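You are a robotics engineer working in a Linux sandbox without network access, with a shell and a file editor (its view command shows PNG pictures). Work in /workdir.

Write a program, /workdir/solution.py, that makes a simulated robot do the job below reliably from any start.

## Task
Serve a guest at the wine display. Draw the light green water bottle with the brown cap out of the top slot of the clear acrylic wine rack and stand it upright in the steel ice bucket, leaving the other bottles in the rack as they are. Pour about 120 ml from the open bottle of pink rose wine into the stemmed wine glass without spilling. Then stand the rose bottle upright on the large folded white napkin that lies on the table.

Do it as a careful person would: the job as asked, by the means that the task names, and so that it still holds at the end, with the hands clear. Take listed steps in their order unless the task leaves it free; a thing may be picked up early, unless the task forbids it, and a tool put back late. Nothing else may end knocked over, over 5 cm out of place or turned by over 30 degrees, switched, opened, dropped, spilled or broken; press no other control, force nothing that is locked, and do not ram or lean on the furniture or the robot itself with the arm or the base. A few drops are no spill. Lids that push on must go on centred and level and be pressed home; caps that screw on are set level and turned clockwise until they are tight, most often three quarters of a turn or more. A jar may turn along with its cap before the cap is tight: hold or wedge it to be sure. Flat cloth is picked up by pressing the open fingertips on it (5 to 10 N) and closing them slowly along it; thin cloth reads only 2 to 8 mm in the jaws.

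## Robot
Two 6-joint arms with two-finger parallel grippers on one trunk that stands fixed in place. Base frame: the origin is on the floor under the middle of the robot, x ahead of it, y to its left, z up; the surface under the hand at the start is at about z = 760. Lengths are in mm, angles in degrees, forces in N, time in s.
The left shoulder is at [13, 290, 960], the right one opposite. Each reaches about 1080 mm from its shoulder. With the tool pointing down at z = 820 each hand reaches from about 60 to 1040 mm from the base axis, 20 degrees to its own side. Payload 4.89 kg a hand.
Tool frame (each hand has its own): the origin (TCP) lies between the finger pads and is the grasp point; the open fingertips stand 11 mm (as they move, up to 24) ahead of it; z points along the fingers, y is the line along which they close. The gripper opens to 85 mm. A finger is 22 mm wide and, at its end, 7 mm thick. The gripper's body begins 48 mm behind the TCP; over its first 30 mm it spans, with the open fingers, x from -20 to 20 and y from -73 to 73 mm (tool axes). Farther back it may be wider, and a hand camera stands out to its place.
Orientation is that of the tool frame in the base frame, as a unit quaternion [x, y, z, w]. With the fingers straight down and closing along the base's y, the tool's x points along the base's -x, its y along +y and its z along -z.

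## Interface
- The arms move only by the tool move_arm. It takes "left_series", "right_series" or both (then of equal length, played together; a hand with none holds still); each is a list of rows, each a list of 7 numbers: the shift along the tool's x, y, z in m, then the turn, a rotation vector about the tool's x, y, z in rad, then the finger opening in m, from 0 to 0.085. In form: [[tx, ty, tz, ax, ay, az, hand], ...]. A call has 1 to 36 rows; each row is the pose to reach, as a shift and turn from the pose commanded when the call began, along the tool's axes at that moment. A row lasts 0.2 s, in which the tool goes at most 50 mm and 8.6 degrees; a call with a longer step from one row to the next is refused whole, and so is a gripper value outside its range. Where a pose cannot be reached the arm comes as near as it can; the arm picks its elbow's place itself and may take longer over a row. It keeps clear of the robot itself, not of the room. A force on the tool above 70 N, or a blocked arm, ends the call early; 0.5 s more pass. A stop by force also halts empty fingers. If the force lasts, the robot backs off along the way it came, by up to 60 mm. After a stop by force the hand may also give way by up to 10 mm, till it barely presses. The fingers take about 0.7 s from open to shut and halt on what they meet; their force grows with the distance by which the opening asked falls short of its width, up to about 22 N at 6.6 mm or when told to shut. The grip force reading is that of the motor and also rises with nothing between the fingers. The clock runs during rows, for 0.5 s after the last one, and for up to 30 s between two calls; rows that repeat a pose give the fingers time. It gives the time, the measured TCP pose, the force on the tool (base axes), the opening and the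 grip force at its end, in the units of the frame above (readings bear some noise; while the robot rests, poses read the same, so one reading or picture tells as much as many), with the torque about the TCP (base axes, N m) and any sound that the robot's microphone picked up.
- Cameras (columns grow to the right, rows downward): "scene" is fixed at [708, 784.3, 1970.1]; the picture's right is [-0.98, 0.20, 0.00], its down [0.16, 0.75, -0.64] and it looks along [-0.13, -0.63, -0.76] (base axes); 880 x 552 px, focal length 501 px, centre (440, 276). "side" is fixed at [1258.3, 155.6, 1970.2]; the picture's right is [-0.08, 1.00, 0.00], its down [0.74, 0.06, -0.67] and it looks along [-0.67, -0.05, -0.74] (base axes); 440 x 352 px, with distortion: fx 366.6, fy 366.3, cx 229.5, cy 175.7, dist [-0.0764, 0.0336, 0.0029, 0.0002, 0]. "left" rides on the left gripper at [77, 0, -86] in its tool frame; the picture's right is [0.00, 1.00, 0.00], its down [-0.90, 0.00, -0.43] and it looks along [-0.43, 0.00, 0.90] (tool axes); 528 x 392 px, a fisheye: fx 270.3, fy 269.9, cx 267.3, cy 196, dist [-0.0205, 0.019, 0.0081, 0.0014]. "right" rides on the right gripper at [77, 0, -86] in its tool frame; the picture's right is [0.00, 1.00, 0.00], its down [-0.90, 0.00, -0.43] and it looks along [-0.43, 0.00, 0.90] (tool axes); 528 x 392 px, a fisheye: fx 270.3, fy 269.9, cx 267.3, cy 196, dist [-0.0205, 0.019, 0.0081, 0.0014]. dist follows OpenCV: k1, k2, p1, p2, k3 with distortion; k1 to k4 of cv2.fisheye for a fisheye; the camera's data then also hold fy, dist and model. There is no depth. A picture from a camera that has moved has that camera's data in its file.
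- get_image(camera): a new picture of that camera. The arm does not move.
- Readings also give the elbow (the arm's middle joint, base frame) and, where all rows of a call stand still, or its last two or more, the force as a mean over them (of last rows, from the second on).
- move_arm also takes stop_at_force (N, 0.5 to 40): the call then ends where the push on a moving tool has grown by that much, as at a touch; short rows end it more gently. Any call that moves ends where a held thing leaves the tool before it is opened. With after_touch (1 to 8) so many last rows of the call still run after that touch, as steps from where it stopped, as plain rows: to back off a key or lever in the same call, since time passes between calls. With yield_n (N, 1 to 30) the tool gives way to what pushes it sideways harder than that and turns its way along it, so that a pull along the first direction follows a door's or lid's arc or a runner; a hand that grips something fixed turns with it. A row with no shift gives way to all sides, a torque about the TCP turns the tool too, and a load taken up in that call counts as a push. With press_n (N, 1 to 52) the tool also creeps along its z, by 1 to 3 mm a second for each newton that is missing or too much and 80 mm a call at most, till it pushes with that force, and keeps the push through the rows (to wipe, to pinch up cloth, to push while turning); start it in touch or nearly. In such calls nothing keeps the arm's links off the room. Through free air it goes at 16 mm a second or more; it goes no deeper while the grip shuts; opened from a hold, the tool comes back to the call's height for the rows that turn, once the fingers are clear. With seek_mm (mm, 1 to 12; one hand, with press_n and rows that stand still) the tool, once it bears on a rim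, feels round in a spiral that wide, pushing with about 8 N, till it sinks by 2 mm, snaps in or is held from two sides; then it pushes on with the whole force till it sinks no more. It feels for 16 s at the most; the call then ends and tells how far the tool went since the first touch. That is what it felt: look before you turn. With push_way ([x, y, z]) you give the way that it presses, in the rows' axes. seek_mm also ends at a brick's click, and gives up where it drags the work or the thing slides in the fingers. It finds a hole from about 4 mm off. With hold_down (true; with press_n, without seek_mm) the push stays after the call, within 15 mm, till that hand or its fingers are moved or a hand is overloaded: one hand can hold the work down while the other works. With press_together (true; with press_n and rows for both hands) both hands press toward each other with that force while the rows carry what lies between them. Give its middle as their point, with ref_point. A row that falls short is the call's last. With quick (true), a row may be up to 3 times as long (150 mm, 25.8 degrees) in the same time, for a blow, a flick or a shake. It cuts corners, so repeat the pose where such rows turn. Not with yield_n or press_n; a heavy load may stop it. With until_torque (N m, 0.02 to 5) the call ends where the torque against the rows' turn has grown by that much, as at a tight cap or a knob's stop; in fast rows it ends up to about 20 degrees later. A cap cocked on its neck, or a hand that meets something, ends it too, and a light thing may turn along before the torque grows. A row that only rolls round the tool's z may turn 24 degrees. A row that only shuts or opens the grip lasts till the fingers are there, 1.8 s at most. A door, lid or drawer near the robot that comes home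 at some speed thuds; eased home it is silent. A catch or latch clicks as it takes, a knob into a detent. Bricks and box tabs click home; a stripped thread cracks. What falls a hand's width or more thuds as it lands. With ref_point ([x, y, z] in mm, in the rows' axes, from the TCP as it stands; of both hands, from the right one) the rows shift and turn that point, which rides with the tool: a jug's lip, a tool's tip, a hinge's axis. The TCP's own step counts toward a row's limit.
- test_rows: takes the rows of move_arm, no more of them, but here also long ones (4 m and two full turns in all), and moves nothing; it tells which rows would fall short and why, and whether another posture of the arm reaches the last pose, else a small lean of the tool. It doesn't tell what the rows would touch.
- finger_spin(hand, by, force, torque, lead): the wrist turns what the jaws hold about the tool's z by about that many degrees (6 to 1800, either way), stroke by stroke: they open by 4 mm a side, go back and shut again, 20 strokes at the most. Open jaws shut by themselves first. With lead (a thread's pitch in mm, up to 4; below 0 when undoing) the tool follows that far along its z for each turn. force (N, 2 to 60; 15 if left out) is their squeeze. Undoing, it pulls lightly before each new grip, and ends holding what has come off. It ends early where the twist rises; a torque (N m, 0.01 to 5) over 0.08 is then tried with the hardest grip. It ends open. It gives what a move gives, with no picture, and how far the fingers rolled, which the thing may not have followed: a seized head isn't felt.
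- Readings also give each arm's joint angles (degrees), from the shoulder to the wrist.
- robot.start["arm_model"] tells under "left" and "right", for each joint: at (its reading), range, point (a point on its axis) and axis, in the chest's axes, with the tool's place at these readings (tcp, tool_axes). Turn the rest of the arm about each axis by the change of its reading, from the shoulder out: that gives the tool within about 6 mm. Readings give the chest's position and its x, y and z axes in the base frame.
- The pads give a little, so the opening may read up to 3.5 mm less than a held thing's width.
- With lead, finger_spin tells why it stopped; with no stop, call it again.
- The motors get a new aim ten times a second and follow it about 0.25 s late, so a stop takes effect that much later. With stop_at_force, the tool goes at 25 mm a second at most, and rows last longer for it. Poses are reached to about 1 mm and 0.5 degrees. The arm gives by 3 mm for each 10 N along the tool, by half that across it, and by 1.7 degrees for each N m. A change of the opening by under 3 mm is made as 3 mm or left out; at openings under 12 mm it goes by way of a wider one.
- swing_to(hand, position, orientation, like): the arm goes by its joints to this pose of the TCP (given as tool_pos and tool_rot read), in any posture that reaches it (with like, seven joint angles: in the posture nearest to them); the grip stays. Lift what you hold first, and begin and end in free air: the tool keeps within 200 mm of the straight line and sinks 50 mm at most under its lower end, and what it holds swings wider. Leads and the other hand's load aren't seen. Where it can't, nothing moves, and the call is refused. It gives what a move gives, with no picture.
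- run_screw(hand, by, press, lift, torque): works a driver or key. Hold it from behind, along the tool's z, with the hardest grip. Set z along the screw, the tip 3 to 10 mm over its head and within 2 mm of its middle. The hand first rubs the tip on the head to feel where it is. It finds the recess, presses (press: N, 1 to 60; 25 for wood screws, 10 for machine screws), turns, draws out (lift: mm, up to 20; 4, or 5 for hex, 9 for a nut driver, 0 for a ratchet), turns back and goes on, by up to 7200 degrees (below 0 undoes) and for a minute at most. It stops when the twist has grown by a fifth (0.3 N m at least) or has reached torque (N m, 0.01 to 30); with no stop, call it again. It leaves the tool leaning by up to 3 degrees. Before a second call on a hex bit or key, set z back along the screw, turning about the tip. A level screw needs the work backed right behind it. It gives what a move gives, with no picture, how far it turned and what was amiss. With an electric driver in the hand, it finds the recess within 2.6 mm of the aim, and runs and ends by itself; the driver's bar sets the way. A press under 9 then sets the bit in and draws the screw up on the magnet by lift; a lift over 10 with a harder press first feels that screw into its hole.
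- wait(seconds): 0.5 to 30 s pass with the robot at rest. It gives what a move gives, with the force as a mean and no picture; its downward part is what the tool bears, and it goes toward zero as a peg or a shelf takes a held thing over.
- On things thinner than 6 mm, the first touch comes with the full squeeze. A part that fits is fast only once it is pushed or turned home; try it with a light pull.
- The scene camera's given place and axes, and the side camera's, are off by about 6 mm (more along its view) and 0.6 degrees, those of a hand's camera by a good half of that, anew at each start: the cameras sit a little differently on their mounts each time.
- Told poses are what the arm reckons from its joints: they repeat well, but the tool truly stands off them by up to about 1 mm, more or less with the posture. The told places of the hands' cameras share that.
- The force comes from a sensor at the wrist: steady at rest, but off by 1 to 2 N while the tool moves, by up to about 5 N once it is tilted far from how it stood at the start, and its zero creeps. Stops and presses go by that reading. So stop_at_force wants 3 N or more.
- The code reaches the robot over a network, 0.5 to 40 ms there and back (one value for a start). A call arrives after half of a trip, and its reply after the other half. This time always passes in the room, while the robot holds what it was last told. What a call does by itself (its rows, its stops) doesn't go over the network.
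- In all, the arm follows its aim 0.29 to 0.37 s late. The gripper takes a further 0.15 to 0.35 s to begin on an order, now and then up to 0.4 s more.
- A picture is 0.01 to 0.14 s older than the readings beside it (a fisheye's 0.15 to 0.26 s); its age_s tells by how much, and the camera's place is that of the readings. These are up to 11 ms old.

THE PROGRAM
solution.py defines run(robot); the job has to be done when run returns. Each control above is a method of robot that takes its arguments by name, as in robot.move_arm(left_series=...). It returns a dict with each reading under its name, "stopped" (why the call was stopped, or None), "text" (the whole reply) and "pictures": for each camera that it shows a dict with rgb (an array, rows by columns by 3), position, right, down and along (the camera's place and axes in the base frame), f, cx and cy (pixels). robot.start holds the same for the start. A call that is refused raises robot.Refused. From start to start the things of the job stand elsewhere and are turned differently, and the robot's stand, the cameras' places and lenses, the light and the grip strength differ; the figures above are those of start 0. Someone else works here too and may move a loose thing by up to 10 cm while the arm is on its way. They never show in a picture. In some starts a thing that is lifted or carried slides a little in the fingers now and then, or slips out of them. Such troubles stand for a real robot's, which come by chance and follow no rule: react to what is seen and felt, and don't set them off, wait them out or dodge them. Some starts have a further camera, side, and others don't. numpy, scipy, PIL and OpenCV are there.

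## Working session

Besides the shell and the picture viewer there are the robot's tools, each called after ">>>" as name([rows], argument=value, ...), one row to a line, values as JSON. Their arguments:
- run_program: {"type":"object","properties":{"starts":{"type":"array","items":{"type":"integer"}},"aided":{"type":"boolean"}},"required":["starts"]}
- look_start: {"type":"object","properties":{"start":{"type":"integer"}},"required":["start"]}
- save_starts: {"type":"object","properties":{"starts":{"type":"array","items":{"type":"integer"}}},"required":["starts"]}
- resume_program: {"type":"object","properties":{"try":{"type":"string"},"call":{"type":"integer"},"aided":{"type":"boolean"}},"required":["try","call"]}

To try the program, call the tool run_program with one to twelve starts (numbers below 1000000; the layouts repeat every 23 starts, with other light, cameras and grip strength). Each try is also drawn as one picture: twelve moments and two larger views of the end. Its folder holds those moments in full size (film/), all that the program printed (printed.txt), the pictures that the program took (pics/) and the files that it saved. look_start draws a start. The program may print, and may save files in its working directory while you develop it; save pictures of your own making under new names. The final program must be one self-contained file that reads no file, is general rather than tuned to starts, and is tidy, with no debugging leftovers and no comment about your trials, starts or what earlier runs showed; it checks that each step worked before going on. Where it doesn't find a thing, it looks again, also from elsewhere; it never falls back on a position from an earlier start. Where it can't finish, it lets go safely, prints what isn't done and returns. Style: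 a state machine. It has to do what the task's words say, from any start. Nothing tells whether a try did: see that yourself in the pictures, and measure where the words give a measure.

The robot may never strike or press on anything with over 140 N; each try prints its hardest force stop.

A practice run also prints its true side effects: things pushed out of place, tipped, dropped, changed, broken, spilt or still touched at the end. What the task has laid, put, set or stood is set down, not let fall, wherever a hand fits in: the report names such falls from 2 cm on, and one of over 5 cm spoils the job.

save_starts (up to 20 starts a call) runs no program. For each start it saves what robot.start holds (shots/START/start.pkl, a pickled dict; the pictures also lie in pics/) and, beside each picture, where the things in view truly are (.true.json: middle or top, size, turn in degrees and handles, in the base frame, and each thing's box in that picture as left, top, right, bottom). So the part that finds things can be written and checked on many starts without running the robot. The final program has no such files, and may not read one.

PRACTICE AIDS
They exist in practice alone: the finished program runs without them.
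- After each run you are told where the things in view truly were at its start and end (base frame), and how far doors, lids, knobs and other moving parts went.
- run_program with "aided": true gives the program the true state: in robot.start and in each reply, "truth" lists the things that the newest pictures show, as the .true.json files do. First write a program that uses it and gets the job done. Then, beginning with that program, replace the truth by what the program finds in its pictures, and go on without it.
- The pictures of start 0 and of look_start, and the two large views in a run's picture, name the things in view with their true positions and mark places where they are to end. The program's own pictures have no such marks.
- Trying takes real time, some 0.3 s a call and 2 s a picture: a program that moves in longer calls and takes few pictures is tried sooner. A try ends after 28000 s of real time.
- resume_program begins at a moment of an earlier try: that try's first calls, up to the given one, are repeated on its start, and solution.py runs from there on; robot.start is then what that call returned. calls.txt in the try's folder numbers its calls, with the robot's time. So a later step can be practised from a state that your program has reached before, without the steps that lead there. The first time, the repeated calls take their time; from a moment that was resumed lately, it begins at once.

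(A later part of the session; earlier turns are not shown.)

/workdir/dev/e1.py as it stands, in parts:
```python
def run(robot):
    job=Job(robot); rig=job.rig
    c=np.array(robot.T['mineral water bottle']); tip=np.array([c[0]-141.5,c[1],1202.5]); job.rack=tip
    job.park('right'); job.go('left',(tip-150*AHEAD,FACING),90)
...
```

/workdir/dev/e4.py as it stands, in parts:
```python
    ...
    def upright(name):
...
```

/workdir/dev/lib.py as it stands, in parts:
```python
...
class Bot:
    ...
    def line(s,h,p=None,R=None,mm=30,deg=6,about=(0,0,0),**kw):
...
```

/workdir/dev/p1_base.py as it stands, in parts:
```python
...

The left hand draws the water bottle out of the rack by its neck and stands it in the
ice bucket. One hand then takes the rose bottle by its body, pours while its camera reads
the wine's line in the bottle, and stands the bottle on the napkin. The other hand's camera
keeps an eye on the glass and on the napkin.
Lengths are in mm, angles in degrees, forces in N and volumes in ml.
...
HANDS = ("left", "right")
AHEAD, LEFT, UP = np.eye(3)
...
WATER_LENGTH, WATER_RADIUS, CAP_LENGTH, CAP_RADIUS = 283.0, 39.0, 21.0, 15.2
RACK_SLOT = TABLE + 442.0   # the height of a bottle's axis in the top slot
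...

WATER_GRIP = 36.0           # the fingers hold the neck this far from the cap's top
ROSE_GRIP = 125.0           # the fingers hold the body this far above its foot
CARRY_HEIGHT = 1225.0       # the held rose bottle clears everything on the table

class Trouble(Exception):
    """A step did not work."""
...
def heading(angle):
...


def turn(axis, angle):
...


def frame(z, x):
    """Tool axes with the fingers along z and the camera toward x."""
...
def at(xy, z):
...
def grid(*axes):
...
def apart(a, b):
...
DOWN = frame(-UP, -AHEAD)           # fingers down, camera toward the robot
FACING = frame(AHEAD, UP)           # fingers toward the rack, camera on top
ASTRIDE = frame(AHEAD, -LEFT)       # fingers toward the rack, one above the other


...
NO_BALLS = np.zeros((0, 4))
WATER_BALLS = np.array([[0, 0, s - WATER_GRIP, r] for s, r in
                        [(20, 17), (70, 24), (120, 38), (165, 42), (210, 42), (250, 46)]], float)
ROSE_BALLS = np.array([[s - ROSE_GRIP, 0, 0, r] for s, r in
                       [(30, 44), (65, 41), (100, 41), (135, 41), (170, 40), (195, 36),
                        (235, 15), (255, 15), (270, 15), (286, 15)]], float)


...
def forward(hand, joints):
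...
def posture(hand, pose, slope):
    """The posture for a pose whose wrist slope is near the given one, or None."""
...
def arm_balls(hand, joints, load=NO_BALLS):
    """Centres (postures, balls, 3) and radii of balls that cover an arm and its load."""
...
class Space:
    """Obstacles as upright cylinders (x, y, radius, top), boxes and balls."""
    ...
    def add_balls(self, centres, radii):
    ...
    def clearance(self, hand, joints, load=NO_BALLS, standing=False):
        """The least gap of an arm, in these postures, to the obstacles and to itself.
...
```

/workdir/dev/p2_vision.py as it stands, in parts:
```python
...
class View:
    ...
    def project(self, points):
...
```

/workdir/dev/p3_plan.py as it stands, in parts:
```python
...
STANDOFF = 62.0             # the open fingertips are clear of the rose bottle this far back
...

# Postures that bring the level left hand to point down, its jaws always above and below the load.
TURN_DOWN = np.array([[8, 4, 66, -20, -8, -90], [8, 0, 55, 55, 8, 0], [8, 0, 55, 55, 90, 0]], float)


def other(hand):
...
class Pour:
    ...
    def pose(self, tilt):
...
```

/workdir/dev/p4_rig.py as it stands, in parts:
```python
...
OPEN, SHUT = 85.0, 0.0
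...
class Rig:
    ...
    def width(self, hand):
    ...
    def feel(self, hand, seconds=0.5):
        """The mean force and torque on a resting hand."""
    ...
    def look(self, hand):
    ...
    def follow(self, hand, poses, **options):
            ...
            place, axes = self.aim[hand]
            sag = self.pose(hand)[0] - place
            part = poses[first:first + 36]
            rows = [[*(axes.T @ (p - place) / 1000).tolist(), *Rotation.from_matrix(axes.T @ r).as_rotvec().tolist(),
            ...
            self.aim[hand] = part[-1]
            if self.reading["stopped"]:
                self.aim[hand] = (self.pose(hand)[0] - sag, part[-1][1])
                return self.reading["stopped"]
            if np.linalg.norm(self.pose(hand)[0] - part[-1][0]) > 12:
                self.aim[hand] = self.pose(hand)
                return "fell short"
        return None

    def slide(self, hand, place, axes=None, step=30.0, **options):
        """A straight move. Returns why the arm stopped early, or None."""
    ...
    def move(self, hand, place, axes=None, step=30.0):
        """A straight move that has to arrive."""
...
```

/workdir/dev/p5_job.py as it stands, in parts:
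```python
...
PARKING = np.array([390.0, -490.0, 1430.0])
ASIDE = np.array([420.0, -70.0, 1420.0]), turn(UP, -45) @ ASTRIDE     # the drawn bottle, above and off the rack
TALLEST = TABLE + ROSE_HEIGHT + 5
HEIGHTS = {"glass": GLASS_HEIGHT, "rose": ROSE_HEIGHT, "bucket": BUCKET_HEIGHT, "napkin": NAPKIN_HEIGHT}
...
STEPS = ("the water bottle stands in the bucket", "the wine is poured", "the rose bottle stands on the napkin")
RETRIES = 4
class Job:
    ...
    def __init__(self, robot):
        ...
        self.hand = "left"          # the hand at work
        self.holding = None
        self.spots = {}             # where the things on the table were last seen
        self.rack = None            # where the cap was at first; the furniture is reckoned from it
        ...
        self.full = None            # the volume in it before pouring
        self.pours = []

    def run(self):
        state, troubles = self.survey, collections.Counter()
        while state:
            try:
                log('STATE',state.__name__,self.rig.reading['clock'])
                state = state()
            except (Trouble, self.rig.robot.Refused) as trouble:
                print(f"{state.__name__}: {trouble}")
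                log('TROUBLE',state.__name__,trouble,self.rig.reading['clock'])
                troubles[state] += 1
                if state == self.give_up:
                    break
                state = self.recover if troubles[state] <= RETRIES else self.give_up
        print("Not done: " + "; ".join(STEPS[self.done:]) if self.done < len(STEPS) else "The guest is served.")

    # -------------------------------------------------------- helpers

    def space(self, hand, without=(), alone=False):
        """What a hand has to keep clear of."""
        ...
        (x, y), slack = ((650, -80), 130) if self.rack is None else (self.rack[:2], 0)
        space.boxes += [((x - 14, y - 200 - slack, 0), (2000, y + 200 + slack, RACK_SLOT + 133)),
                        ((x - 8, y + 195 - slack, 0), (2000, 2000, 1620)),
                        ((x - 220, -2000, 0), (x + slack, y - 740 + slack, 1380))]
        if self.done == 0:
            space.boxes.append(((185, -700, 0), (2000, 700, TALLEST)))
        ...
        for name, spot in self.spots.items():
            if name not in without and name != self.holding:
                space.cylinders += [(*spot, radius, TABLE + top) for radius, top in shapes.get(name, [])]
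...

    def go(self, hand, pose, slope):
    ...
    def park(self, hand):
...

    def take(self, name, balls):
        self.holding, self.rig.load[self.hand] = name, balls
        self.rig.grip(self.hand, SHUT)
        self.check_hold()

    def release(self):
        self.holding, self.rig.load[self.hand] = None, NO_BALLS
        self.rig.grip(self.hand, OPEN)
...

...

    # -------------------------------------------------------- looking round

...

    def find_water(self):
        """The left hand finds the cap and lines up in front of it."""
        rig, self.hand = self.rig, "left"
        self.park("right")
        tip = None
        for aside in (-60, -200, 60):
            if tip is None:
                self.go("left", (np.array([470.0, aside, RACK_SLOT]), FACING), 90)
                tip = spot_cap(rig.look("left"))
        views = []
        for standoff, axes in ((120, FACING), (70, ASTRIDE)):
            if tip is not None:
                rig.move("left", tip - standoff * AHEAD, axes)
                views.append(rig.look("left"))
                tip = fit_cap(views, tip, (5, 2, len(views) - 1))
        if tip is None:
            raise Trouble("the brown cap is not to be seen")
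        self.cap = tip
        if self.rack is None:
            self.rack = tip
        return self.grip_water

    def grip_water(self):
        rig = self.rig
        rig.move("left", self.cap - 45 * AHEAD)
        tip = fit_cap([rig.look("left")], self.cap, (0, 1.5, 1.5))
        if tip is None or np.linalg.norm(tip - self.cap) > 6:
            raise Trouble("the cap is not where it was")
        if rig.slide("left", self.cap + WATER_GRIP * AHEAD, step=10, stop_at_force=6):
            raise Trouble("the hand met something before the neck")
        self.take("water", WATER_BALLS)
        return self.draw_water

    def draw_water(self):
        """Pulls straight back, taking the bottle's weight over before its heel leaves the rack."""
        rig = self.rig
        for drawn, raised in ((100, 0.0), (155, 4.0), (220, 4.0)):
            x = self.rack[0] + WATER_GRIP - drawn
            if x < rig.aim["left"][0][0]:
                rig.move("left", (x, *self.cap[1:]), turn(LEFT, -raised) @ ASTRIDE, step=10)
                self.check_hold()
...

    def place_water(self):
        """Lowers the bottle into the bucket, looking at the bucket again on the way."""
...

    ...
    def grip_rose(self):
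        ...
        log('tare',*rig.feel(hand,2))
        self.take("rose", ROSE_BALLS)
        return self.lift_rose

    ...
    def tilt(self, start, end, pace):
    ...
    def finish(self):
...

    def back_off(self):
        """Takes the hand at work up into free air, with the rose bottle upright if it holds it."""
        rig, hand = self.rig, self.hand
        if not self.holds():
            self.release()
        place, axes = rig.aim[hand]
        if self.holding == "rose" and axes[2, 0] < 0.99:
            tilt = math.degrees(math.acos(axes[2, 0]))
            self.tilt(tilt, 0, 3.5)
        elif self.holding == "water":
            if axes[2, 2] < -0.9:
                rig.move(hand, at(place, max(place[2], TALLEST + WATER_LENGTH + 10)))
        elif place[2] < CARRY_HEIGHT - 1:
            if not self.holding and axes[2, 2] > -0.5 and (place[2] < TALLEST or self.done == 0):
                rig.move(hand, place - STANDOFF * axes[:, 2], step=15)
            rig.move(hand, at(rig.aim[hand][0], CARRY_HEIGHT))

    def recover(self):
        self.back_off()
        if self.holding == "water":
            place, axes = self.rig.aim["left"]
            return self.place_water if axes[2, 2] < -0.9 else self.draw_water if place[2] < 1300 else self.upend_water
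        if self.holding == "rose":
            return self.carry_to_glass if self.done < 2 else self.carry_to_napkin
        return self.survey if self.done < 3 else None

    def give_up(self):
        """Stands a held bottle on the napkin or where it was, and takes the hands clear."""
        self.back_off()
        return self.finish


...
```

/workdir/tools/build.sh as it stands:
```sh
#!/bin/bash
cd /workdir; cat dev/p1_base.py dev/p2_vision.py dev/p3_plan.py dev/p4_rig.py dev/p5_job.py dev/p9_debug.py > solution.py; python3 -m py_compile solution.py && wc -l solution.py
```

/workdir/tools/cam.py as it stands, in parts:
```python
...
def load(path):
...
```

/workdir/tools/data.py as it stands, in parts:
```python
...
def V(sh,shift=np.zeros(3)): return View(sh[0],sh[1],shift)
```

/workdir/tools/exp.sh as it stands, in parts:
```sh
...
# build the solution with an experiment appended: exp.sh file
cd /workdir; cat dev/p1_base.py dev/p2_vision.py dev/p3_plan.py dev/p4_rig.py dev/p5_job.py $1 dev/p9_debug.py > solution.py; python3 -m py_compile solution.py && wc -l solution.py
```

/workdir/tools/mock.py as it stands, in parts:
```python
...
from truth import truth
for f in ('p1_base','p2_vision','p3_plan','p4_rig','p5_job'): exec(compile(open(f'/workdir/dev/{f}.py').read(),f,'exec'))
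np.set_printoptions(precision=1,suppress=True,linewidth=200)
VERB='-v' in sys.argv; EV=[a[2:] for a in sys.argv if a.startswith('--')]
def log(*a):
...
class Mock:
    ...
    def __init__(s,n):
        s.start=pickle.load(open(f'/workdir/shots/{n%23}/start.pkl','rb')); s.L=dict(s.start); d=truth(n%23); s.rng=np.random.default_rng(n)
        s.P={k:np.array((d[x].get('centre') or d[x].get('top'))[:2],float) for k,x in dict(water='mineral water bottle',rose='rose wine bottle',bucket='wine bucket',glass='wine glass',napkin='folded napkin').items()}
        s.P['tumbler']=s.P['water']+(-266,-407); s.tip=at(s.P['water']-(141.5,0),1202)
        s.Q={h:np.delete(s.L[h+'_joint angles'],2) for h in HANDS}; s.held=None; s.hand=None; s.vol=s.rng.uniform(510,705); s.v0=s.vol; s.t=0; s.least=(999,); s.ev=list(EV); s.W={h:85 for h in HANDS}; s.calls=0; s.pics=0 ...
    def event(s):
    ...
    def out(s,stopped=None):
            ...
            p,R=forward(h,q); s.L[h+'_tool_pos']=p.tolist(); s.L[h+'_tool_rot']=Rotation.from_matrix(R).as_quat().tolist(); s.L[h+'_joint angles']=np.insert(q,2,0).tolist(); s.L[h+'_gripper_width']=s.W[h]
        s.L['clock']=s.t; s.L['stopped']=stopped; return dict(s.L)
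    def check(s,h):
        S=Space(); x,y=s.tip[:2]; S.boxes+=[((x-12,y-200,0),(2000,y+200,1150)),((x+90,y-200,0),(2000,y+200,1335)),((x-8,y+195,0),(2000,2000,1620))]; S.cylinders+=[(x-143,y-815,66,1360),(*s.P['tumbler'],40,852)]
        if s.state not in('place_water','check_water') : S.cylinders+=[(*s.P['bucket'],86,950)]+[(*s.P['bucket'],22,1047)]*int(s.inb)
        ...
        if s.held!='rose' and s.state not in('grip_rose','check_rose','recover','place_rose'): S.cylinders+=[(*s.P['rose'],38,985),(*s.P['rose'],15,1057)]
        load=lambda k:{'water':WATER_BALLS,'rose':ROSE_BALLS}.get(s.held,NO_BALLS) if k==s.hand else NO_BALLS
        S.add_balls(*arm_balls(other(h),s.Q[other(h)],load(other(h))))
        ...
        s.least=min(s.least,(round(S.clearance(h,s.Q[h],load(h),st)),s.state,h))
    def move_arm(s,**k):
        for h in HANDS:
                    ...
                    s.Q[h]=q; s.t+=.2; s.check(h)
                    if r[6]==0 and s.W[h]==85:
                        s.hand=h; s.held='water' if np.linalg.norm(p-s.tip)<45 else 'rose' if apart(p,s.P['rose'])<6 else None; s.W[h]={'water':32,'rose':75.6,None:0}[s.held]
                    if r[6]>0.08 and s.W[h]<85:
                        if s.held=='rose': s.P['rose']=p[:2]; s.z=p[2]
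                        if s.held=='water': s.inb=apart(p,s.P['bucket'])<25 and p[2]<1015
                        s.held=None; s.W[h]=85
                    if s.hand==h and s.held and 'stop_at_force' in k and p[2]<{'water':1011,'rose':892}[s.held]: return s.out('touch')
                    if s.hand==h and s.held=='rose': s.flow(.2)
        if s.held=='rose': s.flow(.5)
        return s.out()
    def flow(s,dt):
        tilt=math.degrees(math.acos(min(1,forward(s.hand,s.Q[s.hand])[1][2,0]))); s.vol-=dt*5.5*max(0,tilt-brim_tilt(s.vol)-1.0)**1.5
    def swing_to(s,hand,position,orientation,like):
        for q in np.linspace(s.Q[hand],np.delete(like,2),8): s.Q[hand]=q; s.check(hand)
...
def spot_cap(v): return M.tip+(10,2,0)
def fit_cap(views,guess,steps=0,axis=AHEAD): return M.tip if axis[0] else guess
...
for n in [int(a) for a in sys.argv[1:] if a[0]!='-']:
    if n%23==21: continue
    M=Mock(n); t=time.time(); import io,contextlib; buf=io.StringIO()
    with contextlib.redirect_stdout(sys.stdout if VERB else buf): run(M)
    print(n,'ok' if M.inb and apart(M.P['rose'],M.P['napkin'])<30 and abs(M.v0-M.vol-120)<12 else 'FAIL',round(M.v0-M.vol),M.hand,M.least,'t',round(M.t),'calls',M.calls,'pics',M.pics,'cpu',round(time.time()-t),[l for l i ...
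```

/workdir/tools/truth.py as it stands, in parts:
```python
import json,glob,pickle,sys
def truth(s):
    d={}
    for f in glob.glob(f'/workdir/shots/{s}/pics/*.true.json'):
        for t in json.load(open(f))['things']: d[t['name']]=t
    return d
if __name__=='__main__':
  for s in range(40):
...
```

```bash
cd /workdir; grep -rhi "stop" runs/00*/printed.txt runs/012*/log.txt | cut -c1-260 | sort | uniq -c | sort -rn | head; python3 - <<'E'
exec(open('/workdir/tools/data.py').read())
import collections
L=collections.Counter()
for s in range(23):
    if s==21: continue
    d=truth(s); L[tuple(d['mineral water bottle']['centre'][:2])]+=1
print(sorted(L.items()))
d=truth(0)
for n in ('acrylic wine rack','marble board','mineral water bottle','rose wine bottle','white wine bottle'):
    print(d.get(n))
sh=pickle.load(open('runs/011_start0/p039.pkl','rb')); v=V(sh,np.array([1.2,-1.3,-2.7]))
P=grid(np.arange(290,620,0.5),np.arange(-70,60,0.5),[799.0])[:,:,0]
c,r=v.project(P); im=cv2.remap(sh[0]['rgb'],c.astype('f4'),r.astype('f4'),cv2.INTER_CUBIC).transpose(1,0,2)[...,::-1].copy()
for x in range(300,620,20): cv2.line(im,((x-290)*2,0),((x-290)*2,12),(0,0,255),1); cv2.putText(im,str(x),((x-290)*2-10,24),0,0.3,(0,0,255))
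cv2.imwrite('v/a.png',cv2.resize(im,None,fx=2,fy=2))
E
```

```text
      1 chest axes: [[1.0, 0.0, 0.0], [0.0, 1.0, 0.0], [0.0, 0.0, 1.0]] ['stopped', 'text', 'clock', 'left_tool_pos', 'left_tool_rot', 'left_force', 'left_wrist_torque', 'left_gripper_width', 'left_grip_force', 'left_joint angles', 'left_elbow', 'right_tool_pos', 'rig
      1   text 90 ["left joints allow a turn about the tool's z of: [80.0, -270.0]", 'stopped in row 3 (left hand): the held thing left the tool; the commanded pose is now the measured one']
      1   text 87 ["left joints allow a turn about the tool's z of: [80.0, -260.0]", 'stopped in row 1 (left hand): the held thing left the tool; the commanded pose is now the measured one']
      1   text 85 ["left joints allow a turn about the tool's z of: [80.0, -260.0]", 'stopped in row 1 (left hand): the held thing left the tool; the commanded pose is now the measured one']
      1   text 83 ["left joints allow a turn about the tool's z of: [80.0, -260.0]", 'stopped in row 1 (left hand): the held thing left the tool; the commanded pose is now the measured one']
      1   text 78 ["left joints allow a turn about the tool's z of: [80.0, -260.0]", 'stopped in row 1 (left hand): the held thing left the tool; the commanded pose is now the measured one']
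      1   text 70 ["left joints allow a turn about the tool's z of: [80.0, -260.0]", 'stopped in row 2 (left hand): the held thing left the tool; the commanded pose is now the measured one']
      1   text 64 ["left joints allow a turn about the tool's z of: [80.0, -270.0]", 'stopped in row 3 (left hand): the held thing left the tool; the commanded pose is now the measured one']
      1   text 63 ["left joints allow a turn about the tool's z of: [70.0, -270.0]", 'stopped in row 3 (left hand): the held thing left the tool; the commanded pose is now the measured one']
      1   text 62 ["left joints allow a turn about the tool's z of: [90.0, -250.0]", 'stopped in row 1 (left hand): the held thing left the tool; the commanded pose is now the measured one']
[((796.0, -3.0), 3), ((796.0, 47.0), 1), ((846.0, -203.0), 1), ((846.0, -103.0), 2), ((846.0, -53.0), 2), ((846.0, -3.0), 9), ((846.0, 47.0), 2), ((896.0, -53.0), 2)]
None
None
{'name': 'mineral water bottle', 'centre': [846.0, -3.0, 1203.0], 'size': [78.0, 78.0, 280.0], 'yaw': 90.0, 'tilt': 91, 'foot_top_z': [1148.0, 1259.0], 'box': [178, 313, 217, 369]}
{'name': 'rose wine bottle', 'centre': [287.0, 174.0, 908.0], 'size': [76.0, 76.0, 297.0], 'yaw': -5.0, 'tilt': 0, 'foot_top_z': [760.0, 1057.0], 'box': [253, 66, 288, 99]}
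None
```

View /workdir/v/a.png

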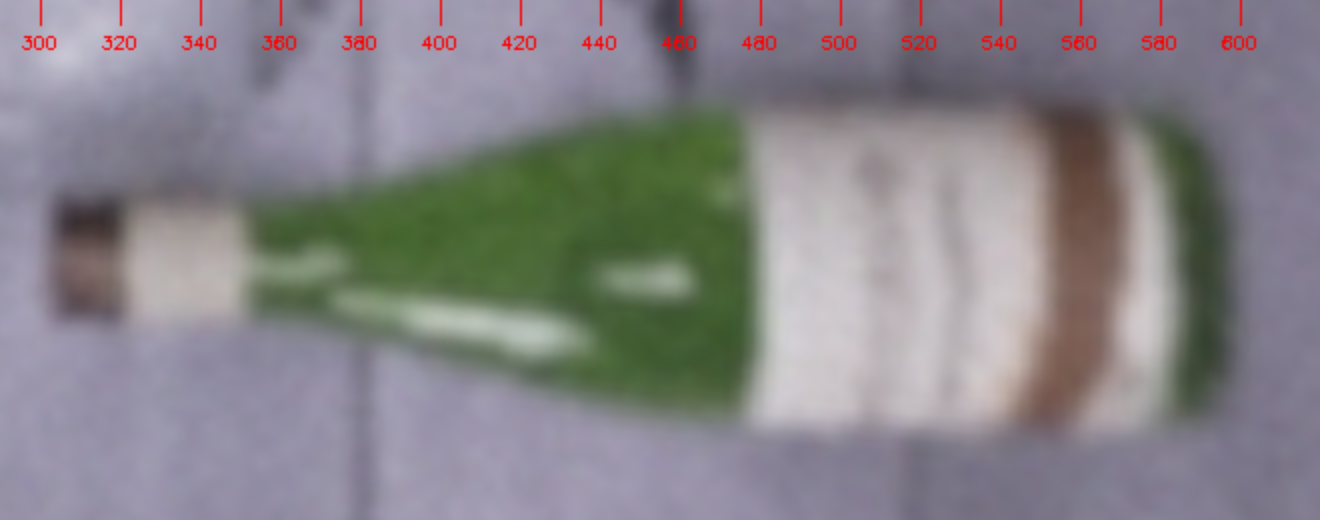

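```bash
cd /workdir; python3 - <<'E'
import re
def sub(f,a,b,n=1):
    s=open(f).read(); assert s.count(a)>=1,(f,a); open(f,'w').write(s.replace(a,b) if n==0 else s.replace(a,b,n))
P1,P3,P4,P5='dev/p1_base.py','dev/p3_plan.py','dev/p4_rig.py','dev/p5_job.py'
sub(P1,'''The left hand draws the water bottle out of the rack by its neck and stands it in the
ice bucket. One hand then takes the rose bottle by its body, pours while its camera reads
the wine's line in the bottle, and stands the bottle on the napkin. The other hand's camera
keeps an eye on the glass and on the napkin.''','''The water bottle is too heavy to be held level by its neck, so the left hand draws it only
as far as its heel still rests in the rack. The right hand takes it by the body and turns it
upright; the left hand takes it back from above and stands it in the ice bucket.
One hand then takes the rose bottle by its body, pours while its camera reads the wine's line
in the bottle, and stands the bottle on the napkin. The other hand's camera keeps an eye on
the glass and on the napkin.''')
sub(P1,'''WATER_GRIP = 36.0           # the fingers hold the neck this far from the cap's top
ROSE_GRIP = 125.0           # the fingers hold the body this far above its foot
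''','''CAP_GRIP, NECK_GRIP, BODY_GRIP = 14.0, 35.0, 180.0     # where the water bottle is held, from the cap's top
DRAWN = 155.0               # drawn this far, its heel still rests in the rack
ROSE_GRIP = 125.0           # the rose bottle is held this far above its foot
''')
sub(P1,'''ASTRIDE = frame(AHEAD, -LEFT)       # fingers toward the rack, one above the other
''','''SLANTED = turn(AHEAD, 55) @ DOWN    # fingers from the upper right across a bottle in the rack
''')
sub(P1,'''WATER_BALLS = np.array([[0, 0, s - WATER_GRIP, r] for s, r in
                        [(20, 17), (70, 24), (120, 38), (165, 42), (210, 42), (250, 46)]], float)
''','''WATER_SHAPE = [(12, 18), (40, 18), (75, 22), (120, 35), (165, 41), (210, 42), (250, 46)]
''')
sub(P1,'''ROSE_BALLS = np.array([[s - ROSE_GRIP, 0, 0, r] for s, r in
                       [(30, 44), (65, 41), (100, 41), (135, 41), (170, 40), (195, 36),
                        (235, 15), (255, 15), (270, 15), (286, 15)]], float)
''','''ROSE_SHAPE = [(30, 44), (65, 41), (100, 41), (135, 41), (170, 40), (195, 36), (235, 15), (260, 15), (286, 15)]

# The ways of holding a bottle: its name, its width in the jaws and the balls that cover it.
Hold = collections.namedtuple("Hold", "name width balls")
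BY_CAP = Hold("water", 32.0, np.array([[0, 0, s - CAP_GRIP, r] for s, r in WATER_SHAPE]))
BY_BODY = Hold("water", 77.0, np.array([[BODY_GRIP - s, 0, 0, r] for s, r in WATER_SHAPE]))
BY_NECK = Hold("water", 32.0, np.array([[0, 0, s - NECK_GRIP, r] for s, r in WATER_SHAPE]))
ROSE_HOLD = Hold("rose", 76.0, np.array([[s - ROSE_GRIP, 0, 0, r] for s, r in ROSE_SHAPE]))
''')
sub(P3,'''
# Postures that bring the level left hand to point down, its jaws always above and below the load.
TURN_DOWN = np.array([[8, 4, 66, -20, -8, -90], [8, 0, 55, 55, 8, 0], [8, 0, 55, 55, 90, 0]], float)
''','')
sub(P3,'ROSE_BALLS','ROSE_HOLD.balls')
sub(P4,'''            sag = self.pose(hand)[0] - place
''','')
sub(P4,'''            if self.reading["stopped"]:
                self.aim[hand] = (self.pose(hand)[0] - sag, part[-1][1])
                return self.reading["stopped"]
            if np.linalg.norm(self.pose(hand)[0] - part[-1][0]) > 12:
                self.aim[hand] = self.pose(hand)
                return "fell short"
''','''            if self.reading["stopped"] or "out of reach" in self.reading["text"]:
                self.aim[hand] = self.pose(hand)
                return self.reading["stopped"] or "out of reach"
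''')
s=open(P5).read()
a=s.index('    def take(self, name, balls):'); b=s.index('    # -------------------------------------------------------- looking round')
s=s[:a]+'''    def take(self, hand, hold):
        """Shuts a hand on a bottle that stands, lies or is held by the other hand, which then lets go."""
        rig = self.rig
        rig.grip(hand, SHUT)
        log('take',hand,rig.width(hand),rig.reading[hand+'_grip_force'],*rig.feel(hand))
        if abs(rig.width(hand) - hold.width) > 4:
            rig.grip(hand, OPEN)
            raise Trouble(f"the {hold.name} bottle is not properly between the jaws")
        if self.hold:
            self.release()
        self.hand, self.hold, rig.load[hand] = hand, hold, hold.balls

    def release(self):
        self.hold, self.rig.load[self.hand] = None, NO_BALLS
        self.rig.grip(self.hand, OPEN)

    def holds(self):
        return self.hold is not None and self.rig.width(self.hand) > 20

    def check_hold(self):
        if not self.holds():
            raise Trouble(f"the {self.hold.name} bottle has slipped out of the jaws")

    def withdraw(self, hand, distance=STANDOFF):
        place, axes = self.rig.aim[hand]
        self.rig.move(hand, place - distance * axes[:, 2], step=15)

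'''+s[b:]
a=s.index('    def find_water(self):'); b=s.index('    def place_water(self):')
s=s[:a]+'''    def find_water(self):
        """The left hand finds the cap and lines up in front of it."""
        rig, self.hand = self.rig, "left"
        self.park("right")
        tip = None
        for aside in (-60, -200, 60):
            if tip is None:
                self.go("left", (np.array([470.0, aside, RACK_SLOT]), FACING), 90)
                tip = spot_cap(rig.look("left"))
        views = []
        for standoff in (110, 45):
            if tip is not None:
                rig.move("left", tip - standoff * AHEAD)
                views.append(rig.look("left"))
                tip = fit_cap(views, tip, (5, 2, 0))
        if tip is None:
            raise Trouble("the brown cap is not to be seen")
        self.cap = tip
        if self.rack is None:
            self.rack = tip
        return self.draw_water

    def draw_water(self):
        """The left hand draws the bottle by its cap till only the heel is left in the rack."""
        rig = self.rig
        if rig.slide("left", self.cap + CAP_GRIP * AHEAD, step=10, stop_at_force=6):
            raise Trouble("the hand met something before the cap")
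        self.take("left", BY_CAP)
        self.cap = at((self.rack[0] - DRAWN, self.cap[1]), RACK_SLOT)
        rig.move("left", self.cap + CAP_GRIP * AHEAD, step=10)
        log('drawn',*rig.feel('left'),rig.width('left')); rig.look('left')
        return self.take_body

    def take_body(self):
        """The right hand takes the bottle where it balances, and the left hand lets go."""
        rig = self.rig
        self.check_hold()
        grip = self.cap + BODY_GRIP * AHEAD
        back = grip - 110 * SLANTED[:, 2]
        self.go("right", (back - 110 * AHEAD, SLANTED), 0)
        rig.look('right')
        rig.move("right", back)
        rig.look('right')
        if rig.slide("right", grip, step=10, stop_at_force=8):
            raise Trouble("the fingers met the water bottle")
        log('tare',*rig.feel('right'))
        self.take("right", BY_BODY)
        self.withdraw("left", 90)
        return self.turn_water

    def turn_water(self):
        """The right hand brings the bottle out of the rack and upright."""
        rig = self.rig
        self.check_hold()
        self.park("left")
        if rig.aim["right"][0][0] > self.rack[0] - 50:
            rig.move("right", (self.rack[0] - 60, self.cap[1], RACK_SLOT), step=8)
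            log('out',*rig.feel('right'),rig.width('right'))
            rig.move("right", (self.rack[0] - 170, self.cap[1], RACK_SLOT + 40), step=20)
        rig.move("right", *HANDOVER, step=15)
        log('upright',*rig.feel('right'),rig.width('right'))
        return self.hand_over

    def hand_over(self):
        """The left hand takes the upright bottle from above, and the right hand lets go."""
        rig, views = self.rig, []
        self.check_hold()
        tip = HANDOVER[0] + BODY_GRIP * UP
        self.go("left", (tip + 55 * UP, DOWN), 0)
        for above in (55, 25):
            rig.move("left", tip + above * UP)
            views.append(rig.look("left"))
            tip = fit_cap(views, tip, (3, 3, 4), -UP)
            if tip is None:
                raise Trouble("the cap is not to be seen from above")
        rig.move("left", at(tip, rig.aim["left"][0][2]))
        if rig.slide("left", tip - NECK_GRIP * UP, step=10, stop_at_force=6):
            raise Trouble("the hand met something before the neck")
        self.take("left", BY_NECK)
        self.withdraw("right", 80)
        log('hanging',*rig.feel('left'),rig.width('left')); rig.look('left')
        return self.place_water

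'''+s[b:]
s=s.replace('WATER_GRIP','NECK_GRIP')
s=s.replace('''ASIDE = np.array([420.0, -70.0, 1420.0]), turn(UP, -45) @ ASTRIDE     # the drawn bottle, above and off the rack
''','''HANDOVER = np.array([350.0, 50.0, 1195.0]), frame(heading(140), UP)      # of the right hand with the upright water bottle
''')
s=s.replace('''        self.holding = None
''','''        self.hold = None            # how it holds a bottle
''')
s=s.replace('''        self.pours = []
''','''        self.tipping = None         # the planned pour
        self.pours = []             # pours in which the wine's line could not be seen
''')
s=s.replace('if name not in without and name != self.holding:','if name not in without and not (self.hold and name == self.hold.name):')
s=s.replace('self.take("rose", ROSE_BALLS)','self.take(hand, ROSE_HOLD)')
s=s.replace('''        self.check_hold()
        self.go("left", (at(self.spots["bucket"], TALLEST + hanging + 45), DOWN), 0)
''','''        self.check_hold()
        self.park("right")
        self.go("left", (at(self.spots["bucket"], TALLEST + hanging + 45), DOWN), 0)
''')
a=s.index('    def back_off(self):'); b=s.index('    def give_up(self):')
s=s[:a]+'''    def back_off(self):
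        """Takes the hands into free air, with the rose bottle upright if it is held."""
        rig = self.rig
        if self.hold and not self.holds():
            self.release()
        for hand in HANDS:
            place, axes = rig.aim[hand]
            hold = self.hold if hand == self.hand else None
            if hold is ROSE_HOLD and axes[2, 0] < 0.99:
                self.tilt(math.degrees(math.acos(axes[2, 0])), 0, 3.5)
            elif hold is ROSE_HOLD:
                rig.move(hand, at(place, max(place[2], CARRY_HEIGHT)))
            elif hold is BY_NECK:
                rig.move(hand, at(place, max(place[2], TALLEST + WATER_LENGTH + 10)))
            elif hold is None:
                if place[2] < (1400 if self.done == 0 else TALLEST):
                    self.withdraw(hand, 70)
                rig.move(hand, at(rig.aim[hand][0], max(rig.aim[hand][0][2], CARRY_HEIGHT)))

    def recover(self):
        self.back_off()
        if self.hold is ROSE_HOLD:
            return self.carry_to_glass if self.done < 2 else self.carry_to_napkin
        for hold, state in ((BY_CAP, self.take_body), (BY_BODY, self.turn_water), (BY_NECK, self.place_water)):
            if self.hold is hold:
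                return state
        return self.survey if self.done < 3 else None

'''+s[b:]
open(P5,'w').write(s)

M='tools/mock.py'
sub(M,"s.L['stopped']=stopped;","s.L['stopped']=stopped; s.L['text']='';")
s=open(M).read()
a=s.index("        S=Space(); x,y=s.tip"); b=s.index("    def move_arm")
s=s[:a]+'''        S=Space(); x,y=s.rack[:2]; S.boxes+=[((x-12,y-95,0),(2000,y+95,1145)),((x+91,y-180,0),(2000,y+180,1335)),((x-8,y+195,0),(2000,2000,1620))]; S.cylinders+=[(x-143,y-815,66,1360),(*s.P['tumbler'],40,852)]
        if s.state not in('place_water','check_water') : S.cylinders+=[(*s.P['bucket'],86,950)]+[(*s.P['bucket'],22,1047)]*int(s.inb)
        if s.state!='pour': S.cylinders+=[(*s.P['glass'],41,965)]
        if s.held!='rose' and s.state not in('grip_rose','check_rose','recover','place_rose'): S.cylinders+=[(*s.P['rose'],38,985),(*s.P['rose'],15,1057)]
        load=lambda k:{'cap':BY_CAP.balls,'body':BY_BODY.balls,'neck':BY_NECK.balls,'rose':ROSE_HOLD.balls}.get(s.held,NO_BALLS) if k==s.hand and s.state not in('take_body','hand_over') else NO_BALLS
        S.add_balls(*arm_balls(other(h),s.Q[other(h)],load(other(h))))
        p=forward(h,s.Q[h])[0]
        st=s.state in('draw_water','grip_rose','lift_rose','place_rose') or (s.state=='place_water' and p[2]<1100) or (s.state=='turn_water' and h=='right' and p[0]>x-61)
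        c=round(S.clearance(h,s.Q[h],load(h),st)); s.least=min(s.least,(c,s.state,h)); s.by[s.state]=min(s.by.get(s.state,999),c)
'''+s[b:]
s=s.replace("s.inb=False","s.inb=False; s.rack=s.tip.copy(); s.by={}")
a=s.index("                    if r[6]==0 and s.W[h]==85:"); b=s.index("                    if s.hand==h and s.held=='rose': s.flow(.2)")
s=s[:a]+'''                    if r[6]==0 and s.W[h]==85:
                        k2='rose' if s.inb and apart(p,s.P['rose'])<6 else None if s.inb else {None:'cap','cap':'body','body':'neck'}[s.held]
                        s.W[h]={'cap':32,'neck':32,'body':77,'rose':75.6,None:0}[k2]
                        if k2: s.hand,s.held=h,k2
                    if s.held=='cap' and h==s.hand: s.tip=p-CAP_GRIP*AHEAD
                    if r[6]>0.08 and s.W[h]<85:
                        s.W[h]=85
                        if h==s.hand:
                            if s.held=='rose': s.P['rose']=p[:2]; s.z=p[2]
                            if s.held=='neck': s.inb=apart(p,s.P['bucket'])<25 and p[2]<1015
                            s.held=None
                    if s.hand==h and s.held and 'stop_at_force' in k and p[2]<{'neck':1012,'rose':892}.get(s.held,0): return s.out('touch')
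'''+s[b:]
s=s.replace("[l for l in buf","M.by if VERB else '',[l for l in buf")
s=s.replace("    if n%23==21: continue\n","    if n%23==21: continue\n")
open(M,'w').write(s)
E
python3 tools/mock.py -v 0; python3 tools/mock.py $(seq 1 22) | cut -c1-260
```

```text
    STATE survey 0.0
    STATE find_water 4.0
    STATE draw_water 24.399999999999995
    STATE take_body 31.699999999999978
    STATE turn_water 44.200000000000045
    STATE hand_over 66.90000000000013
    STATE place_water 79.20000000000019
    STATE check_water 98.50000000000031
    STATE survey 101.10000000000034
    STATE reach_rose 109.10000000000034
    choose (18.0, 'right', 55)
    choose (18.0, 'left', 175)
    STATE grip_rose 126.40000000000035
    STATE lift_rose 138.8
    STATE carry_to_glass 145.19999999999982
    pour plan 43.39639160229362 54 1
    STATE pour 149.19999999999982
    POURED 121.2317804519007
Poured 121 ml.
    STATE carry_to_napkin 186.6999999999989
    napkin plan (16.199999999999886, 90)
    STATE place_rose 208.6999999999989
    STATE check_rose 221.79999999999853
    STATE finish 226.69999999999834
The guest is served.
0 ok 120 right (1, 'take_body', 'right') t 241 calls 148 pics 56 cpu 2 {'survey': 77, 'find_water': 51, 'draw_water': 39, 'take_body': 1, 'turn_water': 4, 'hand_over': 56, 'place_water': 40, 'check_water': 76, 'reach_rose': 31, 'grip_rose': 18, 'lift_rose': 26, 'carry_to_glass': 59, 'pour': 43, 'carry_to_napkin': 49, 'place_rose': 24, 'check_rose': 24, 'finish': 38} []
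Still running in the background as job /tmp/bash_jobs.1000/255889d9861f (pid 3184).
```

```bash
cd /workdir; cat /tmp/bash_jobs.1000/255889d9861f/stdout | tail -25 | cut -c1-250; kill -- -$(cat /tmp/bash_jobs.1000/255889d9861f/pid); for s in 1 2 3 4 5 6 7 8; do timeout 20 python3 tools/mock.py $s | cut -c1-300 || echo timeout $s; done
```

```text
    STATE find_water 4.0
    STATE draw_water 24.399999999999995
    STATE take_body 31.699999999999978
    STATE turn_water 44.200000000000045
    STATE hand_over 66.90000000000013
    STATE place_water 79.20000000000019
    STATE check_water 98.50000000000031
    STATE survey 101.10000000000034
    STATE reach_rose 109.10000000000034
    choose (18.0, 'right', 55)
    choose (18.0, 'left', 175)
    STATE grip_rose 126.40000000000035
    STATE lift_rose 138.8
    STATE carry_to_glass 145.19999999999982
    pour plan 43.39639160229362 54 1
    STATE pour 149.19999999999982
    POURED 121.2317804519007
Poured 121 ml.
    STATE carry_to_napkin 186.6999999999989
    napkin plan (16.199999999999886, 90)
    STATE place_rose 208.6999999999989
    STATE check_rose 221.79999999999853
    STATE finish 226.69999999999834
The guest is served.
0 ok 120 right (1, 'take_body', 'right') t 241 calls 148 pics 56 cpu 2 {'survey': 77, 'find_water': 51, 'draw_water': 39, 'take_body': 1, 'turn_water': 4, 'hand_over': 56, 'place_water': 40, 'check_water': 76, 'reach_rose': 31, 'grip_rose': 18, 'lift
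1 ok 121 right (1, 'take_body', 'right') t 231 calls 143 pics 56 cpu 2  []
3 ok 111 right (1, 'take_body', 'right') t 220 calls 136 pics 54 cpu 3  []
4 ok 117 right (1, 'take_body', 'right') t 226 calls 140 pics 55 cpu 2  []
5 ok 120 right (1, 'take_body', 'right') t 234 calls 145 pics 59 cpu 2  []
6 ok 118 left (1, 'take_body', 'right') t 236 calls 150 pics 64 cpu 3  []
7 ok 127 right (1, 'take_body', 'right') t 216 calls 136 pics 57 cpu 2  []
8 FAIL 0 right (1, 'take_body', 'right') t 166 calls 101 pics 19 cpu 5  ['carry_to_glass: there is no free way for the left arm', 'carry_to_glass: there is no free way for the left arm', 'carry_to_glass: there is no free way for the left arm', 'carry_to_glass: there is no free way for the left arm',
```

```bash
cd /workdir; timeout 15 python3 -u tools/mock.py -v 2 | head -40 | cut -c1-200; python3 - <<'E'
exec(open('/workdir/tools/data.py').read())
for x,y in ((654.5,47),(704.5,-203),(704.5,47),(754.5,-53),(754.5,47),(754.5,-203)):
    cap=np.array([x-DRAWN,y,1202]); ql=posture('left',(cap+CAP_GRIP*AHEAD,FACING),90); qr=posture('right',(cap+BODY_GRIP*AHEAD,SLANTED),0)
    print(x,y,posture('left',(cap+(DRAWN+CAP_GRIP)*AHEAD,FACING),90),qr)
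    if ql is None or qr is None: continue
    a,ra=arm_balls('left',ql); b,rb=arm_balls('right',qr); g=np.linalg.norm(a[0][:,None]-b[0][None],axis=-1)-ra[:,None]-rb
    i,j=np.unravel_index(g.argmin(),g.shape); print(g.min(),i,j,a[0][i],b[0][j],len(ra))
E
```

```text
    STATE survey 0.0
    STATE find_water 4.0
    STATE draw_water 24.199999999999996
    STATE take_body 31.49999999999998
    STATE turn_water 44.00000000000005
    STATE hand_over 66.50000000000013
    STATE place_water 78.80000000000018
place_water: there is no free way for the right arm
    STATE recover 78.80000000000018
    STATE place_water 81.7000000000002
place_water: there is no free way for the right arm
    STATE recover 81.7000000000002
    STATE place_water 84.60000000000022
place_water: there is no free way for the right arm
    STATE recover 84.60000000000022
    STATE place_water 87.50000000000024
place_water: there is no free way for the right arm
    STATE recover 87.50000000000024
NO IK recover [ 604.3 -163.4 1225. ]
    STATE place_water 89.80000000000025
place_water: there is no free way for the right arm
    STATE give_up 89.80000000000025
NO IK give_up [ 604.3 -163.4 1225. ]
    STATE finish 91.70000000000026
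finish: there is no free way for the right arm
    STATE recover 91.70000000000026
NO IK recover [ 604.3 -163.4 1225. ]
    STATE place_water 93.60000000000026
place_water: there is no free way for the right arm
    STATE give_up 93.60000000000026
NO IK give_up [ 604.3 -163.4 1225. ]
    STATE finish 95.50000000000027
finish: there is no free way for the right arm
    STATE recover 95.50000000000027
NO IK recover [ 604.3 -163.4 1225. ]
    STATE place_water 97.40000000000028
place_water: there is no free way for the right arm
    STATE give_up 97.40000000000028
NO IK give_up [ 604.3 -163.4 1225. ]
    STATE finish 99.30000000000028
654.5 47 [  30.7   16.3   83.4    9.7 -120.7   -0. ] [ 12.   24.4  70.7 111.6  36.8  20.3]
65.99053637573627 28 23 [ 510.5   -0.  1202. ] [ 602.5  -23.4 1251.3] 29
704.5 -203 None [ -9.9  23.2  64.7  74.1  36.2 -17. ]
28.103856750580974 15 6 [ 321.5 -203.  1317. ] [ 248.7 -312.9 1350.7] 29
704.5 47 [  28.    21.3   76.6    7.9 -118.    -0. ] [ 11.2  31.3  60.1 106.8  36.5  19. ]
65.9905363757365 28 23 [ 560.5   -0.  1202. ] [ 652.5  -23.4 1251.3] 29
754.5 -53 [  33.8   37.5   51.8   -0.7 -123.8   -0. ] [ 2.8 33.7 53.4 91.  35.1  4.8]
65.9905363757363 28 23 [ 610.5 -100.  1202. ] [ 702.5 -123.4 1251.3] 29
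754.5 47 [  25.7   26.8   68.6    5.5 -115.7   -0. ] [ 10.4  39.2  47.  100.7  36.3  17.8]
65.99053637573657 28 23 [ 610.5   -0.  1202. ] [ 702.5  -23.4 1251.3] 29
754.5 -203 None [ -9.2  31.1  53.1  71.3  36.  -15.8]
29.01886554723231 15 6 [ 371.5 -203.  1317. ] [ 299.  -319.  1323.8] 29Traceback (most recent call last):
  File "p5_job", line 38, in run
    if s.state!='pour': S.cylinders+=[(*s.P['glass'],41,965)]
                    ^^^^^^^
  File "p5_job", line 479, in finish
  File "p5_job", line 71, in park
    def flow(s,dt):
        ^^^^^^^^^^^
  File "p5_job", line 68, in go
    if s.hand==h and s.held=='rose': s.flow(.2)
  File "p4_rig", line 113, in travel
  File "p3_plan", line 122, in plan_swing
Trouble: there is no free way for the right arm

During handling of the above exception, another exception occurred:

Traceback (most recent call last):
  File "/workdir/tools/mock.py", line 97, in <module>
    with contextlib.redirect_stdout(sys.stdout if VERB else buf): run(M)
                                                                  ~~~^^^
  File "p5_job", line 519, in run
  File "p5_job", line 40, in run
    load=lambda k:{'cap':BY_CAP.balls,'body':BY_BODY.balls,'neck':BY_NECK.balls,'rose':ROSE_HOLD.balls}.get(s.held,NO_BALLS) if k==s.hand and s.state not in('take_body','hand_over') else NO_BALLS
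            ^^^^^^^^^^^^^^^^^^^^^^^^^^^^^^^^^^^^^
BrokenPipeError: [Errno 32] Broken pipe
```

```bash
cd /workdir; cat > tools/ed.py <<'E'
def sub(f,a,b,n=1):
    s=open(f).read(); assert s.count(a)>=1,(f,a); open(f,'w').write(s.replace(a,b) if n==0 else s.replace(a,b,n))
def span(f,a,b,new):
    s=open(f).read(); i=s.index(a); j=s.index(b,i); open(f,'w').write(s[:i]+new+s[j:])
P1,P2,P3,P4,P5,P9=['/workdir/dev/'+n+'.py' for n in 'p1_base p2_vision p3_plan p4_rig p5_job p9_debug'.split()]
E
python3 - <<'E'
exec(open('tools/ed.py').read())
sub(P1,'''FACING = frame(AHEAD, UP)           # fingers toward the rack, camera on top
''','''FACING = frame(AHEAD + UP / 6, UP)  # fingers toward the rack and a little up, camera on top
''')
sub(P1,'np.array([[0, 0, s - CAP_GRIP, r] for s, r in WATER_SHAPE])','np.array([[*FACING[0] * (s - CAP_GRIP), r] for s, r in WATER_SHAPE])')
sub(P5,'np.array([350.0, 50.0, 1195.0]), frame(heading(140), UP)','np.array([340.0, 30.0, 1195.0]), frame(heading(130), UP)')
span(P5,'        space.boxes += [((x - 14','        if self.done == 0:','''        space.boxes += [((x + 88 - slack, y - 185 - slack, 0), (2000, y + 185 + slack, RACK_SLOT + 133)),     # the rack
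                        ((x - 14, y - 95 - slack, 0), (2000, y + 95 + slack, RACK_SLOT + (20 if self.done == 0 else -55))),
                        ((x - 8, y + 195 - slack, 0), (2000, 2000, 1620)),                                    # the shelves
                        ((x - 220, -2000, 0), (x + slack, y - 740 + slack, 1380))]                            # the lamp
''')
span(P5,'    def run(self):','    # -------------------------------------------------------- helpers','''    def run(self):
        state, troubles = self.survey, collections.Counter()
        while state:
            try:
                log('STATE',state.__name__,self.rig.reading['clock'])
                state = state()
            except (Trouble, self.rig.robot.Refused) as trouble:
                print(f"{state.__name__}: {trouble}")
                log('TROUBLE',state.__name__,trouble,self.rig.reading['clock'])
                troubles[state] += 1
                state = None if state == self.give_up else self.give_up if troubles[state] > RETRIES else self.recover
        print("Not done: " + "; ".join(STEPS[self.done:]) if self.done < len(STEPS) else "The guest is served.")

''')
sub(P5,'''        self.back_off()
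        return self.finish
''','''        self.back_off()
        return self.finish()
''')
E
for s in $(seq 0 22); do timeout 30 python3 tools/mock.py $s | cut -c1-200; done
```

```text
0 ok 120 right (1, 'take_body', 'right') t 241 calls 148 pics 56 cpu 2  []
1 ok 121 right (1, 'take_body', 'right') t 231 calls 143 pics 56 cpu 3  []
2 ok 114 right (1, 'take_body', 'right') t 241 calls 149 pics 57 cpu 2  []
3 ok 111 right (1, 'take_body', 'right') t 212 calls 132 pics 54 cpu 2  []
4 ok 117 right (1, 'take_body', 'right') t 226 calls 140 pics 55 cpu 2  []
5 ok 120 right (1, 'take_body', 'right') t 234 calls 145 pics 59 cpu 3  []
6 ok 118 left (1, 'take_body', 'right') t 236 calls 150 pics 64 cpu 2  []
7 ok 127 right (1, 'take_body', 'right') t 216 calls 136 pics 57 cpu 2  []
8 FAIL 0 right (1, 'take_body', 'right') t 166 calls 101 pics 19 cpu 4  ['carry_to_glass: there is no free way for the left arm', 'carry_to_glass: there is no free way for the left arm', 'carry_to_gla
9 ok 117 right (1, 'take_body', 'right') t 233 calls 143 pics 54 cpu 2  []
10 ok 117 right (1, 'take_body', 'right') t 233 calls 143 pics 55 cpu 2  []
11 ok 117 right (1, 'take_body', 'right') t 222 calls 137 pics 57 cpu 2  []
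12 ok 120 right (1, 'take_body', 'right') t 252 calls 158 pics 63 cpu 2  []
13 ok 127 right (1, 'take_body', 'right') t 215 calls 135 pics 56 cpu 2  []
14 ok 120 right (1, 'take_body', 'right') t 230 calls 142 pics 55 cpu 3  []
15 ok 113 right (1, 'take_body', 'right') t 243 calls 148 pics 54 cpu 2  []
16 ok 109 right (1, 'take_body', 'right') t 238 calls 146 pics 57 cpu 3  []
17 ok 124 right (1, 'take_body', 'right') t 224 calls 141 pics 58 cpu 2  []
18 FAIL 0 right (1, 'take_body', 'right') t 163 calls 99 pics 19 cpu 2  ['carry_to_glass: the left arm cannot reach its goal', 'carry_to_glass: the left arm cannot reach its goal', 'carry_to_glass: th
19 ok 118 right (1, 'take_body', 'right') t 240 calls 148 pics 56 cpu 2  []
20 ok 127 right (1, 'take_body', 'right') t 236 calls 147 pics 58 cpu 2  []
22 FAIL 118 left (1, 'take_body', 'right') t 209 calls 137 pics 50 cpu 3  ['carry_to_napkin: the right arm cannot reach its goal', 'carry_to_napkin: the right arm cannot reach its goal', 'carry_to_nap
```

```bash
cd /workdir; sed -i "s/((x-12,y-95,0),(2000,y+95,1145)),/((x-12,y-95,0),(2000,y+95,1070)),((x-12,y-95,0),(2000,y-58,1145)),((x-12,y+58,0),(2000,y+95,1145)),/" tools/mock.py; python3 tools/mock.py 0 11| cut -c1-200; cat > tools/lg.sh <<'E'
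#!/bin/bash
# show a run's log without the noise
grep -v "allow a turn about the tool's z of: [^\"]*\"\]$" /workdir/runs/$1/log.txt | sed -e "s/\"[a-z]* joints allow a turn[^\"]*\", //g" | grep -v "${2:-^  pic}" | cut -c1-${3:-190}
E
chmod +x tools/lg.sh; tools/build.sh
```

```text
0 ok 120 right (1, 'take_body', 'right') t 241 calls 148 pics 56 cpu 2  []
11 ok 117 right (1, 'take_body', 'right') t 222 calls 137 pics 57 cpu 2  []
1288 solution.py
```

>>> run_program(starts=[0], aided=true)

```text
start 0: the program ran to its end; ended at 277 s after 179 calls; force stops 0; side effects: travel rose tipped; spilled 238 ml or g; travel rose is still touched; something was spilt; picture: runs/013_start0/film.png
truly, at the start (base frame, mm): mineral water bottle middle [846.0, -3.0, 1203.0], turned 90.0 degrees; wine bucket top [404.0, 431.0, 764.0], turned 124.0 degrees; rose wine bottle middle [287.0, 174.0, 908.0], turned -5.0 degrees; wine glass middle [527.0, -45.0, 862.0], turned 146.0 degrees; folded napkin middle [340.0, -276.0, 763.0], turned 82.0 degrees
truly, at the end (base frame, mm): mineral water bottle middle [407.0, 432.0, 904.0], turned 134.0 degrees; rose wine bottle middle [367.0, -490.0, 1428.0], turned 90.0 degrees; wine glass middle [527.0, -45.0, 862.0], turned 146.0 degrees; folded napkin middle [340.0, -276.0, 763.0], turned 82.0 degrees; screw cap middle [407.0, 432.0, 1038.0], turned 134.0 degrees; wooden block sign middle [780.0, 530.0, 1265.0], turned -86.0 degrees
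truly, parts that move: ice bucket handle turns from 93 (shut) to -93 (open) degrees: 93 at the start, 93 to 93 on the way, 93 at the end
pour: the glass is not under the lip
pour: the glass is not under the lip
pour: the glass is not under the lip
pour: the glass is not under the lip
pour: the glass is not under the lip
Not done: the wine is poured; the rose bottle stands on the napkin
```

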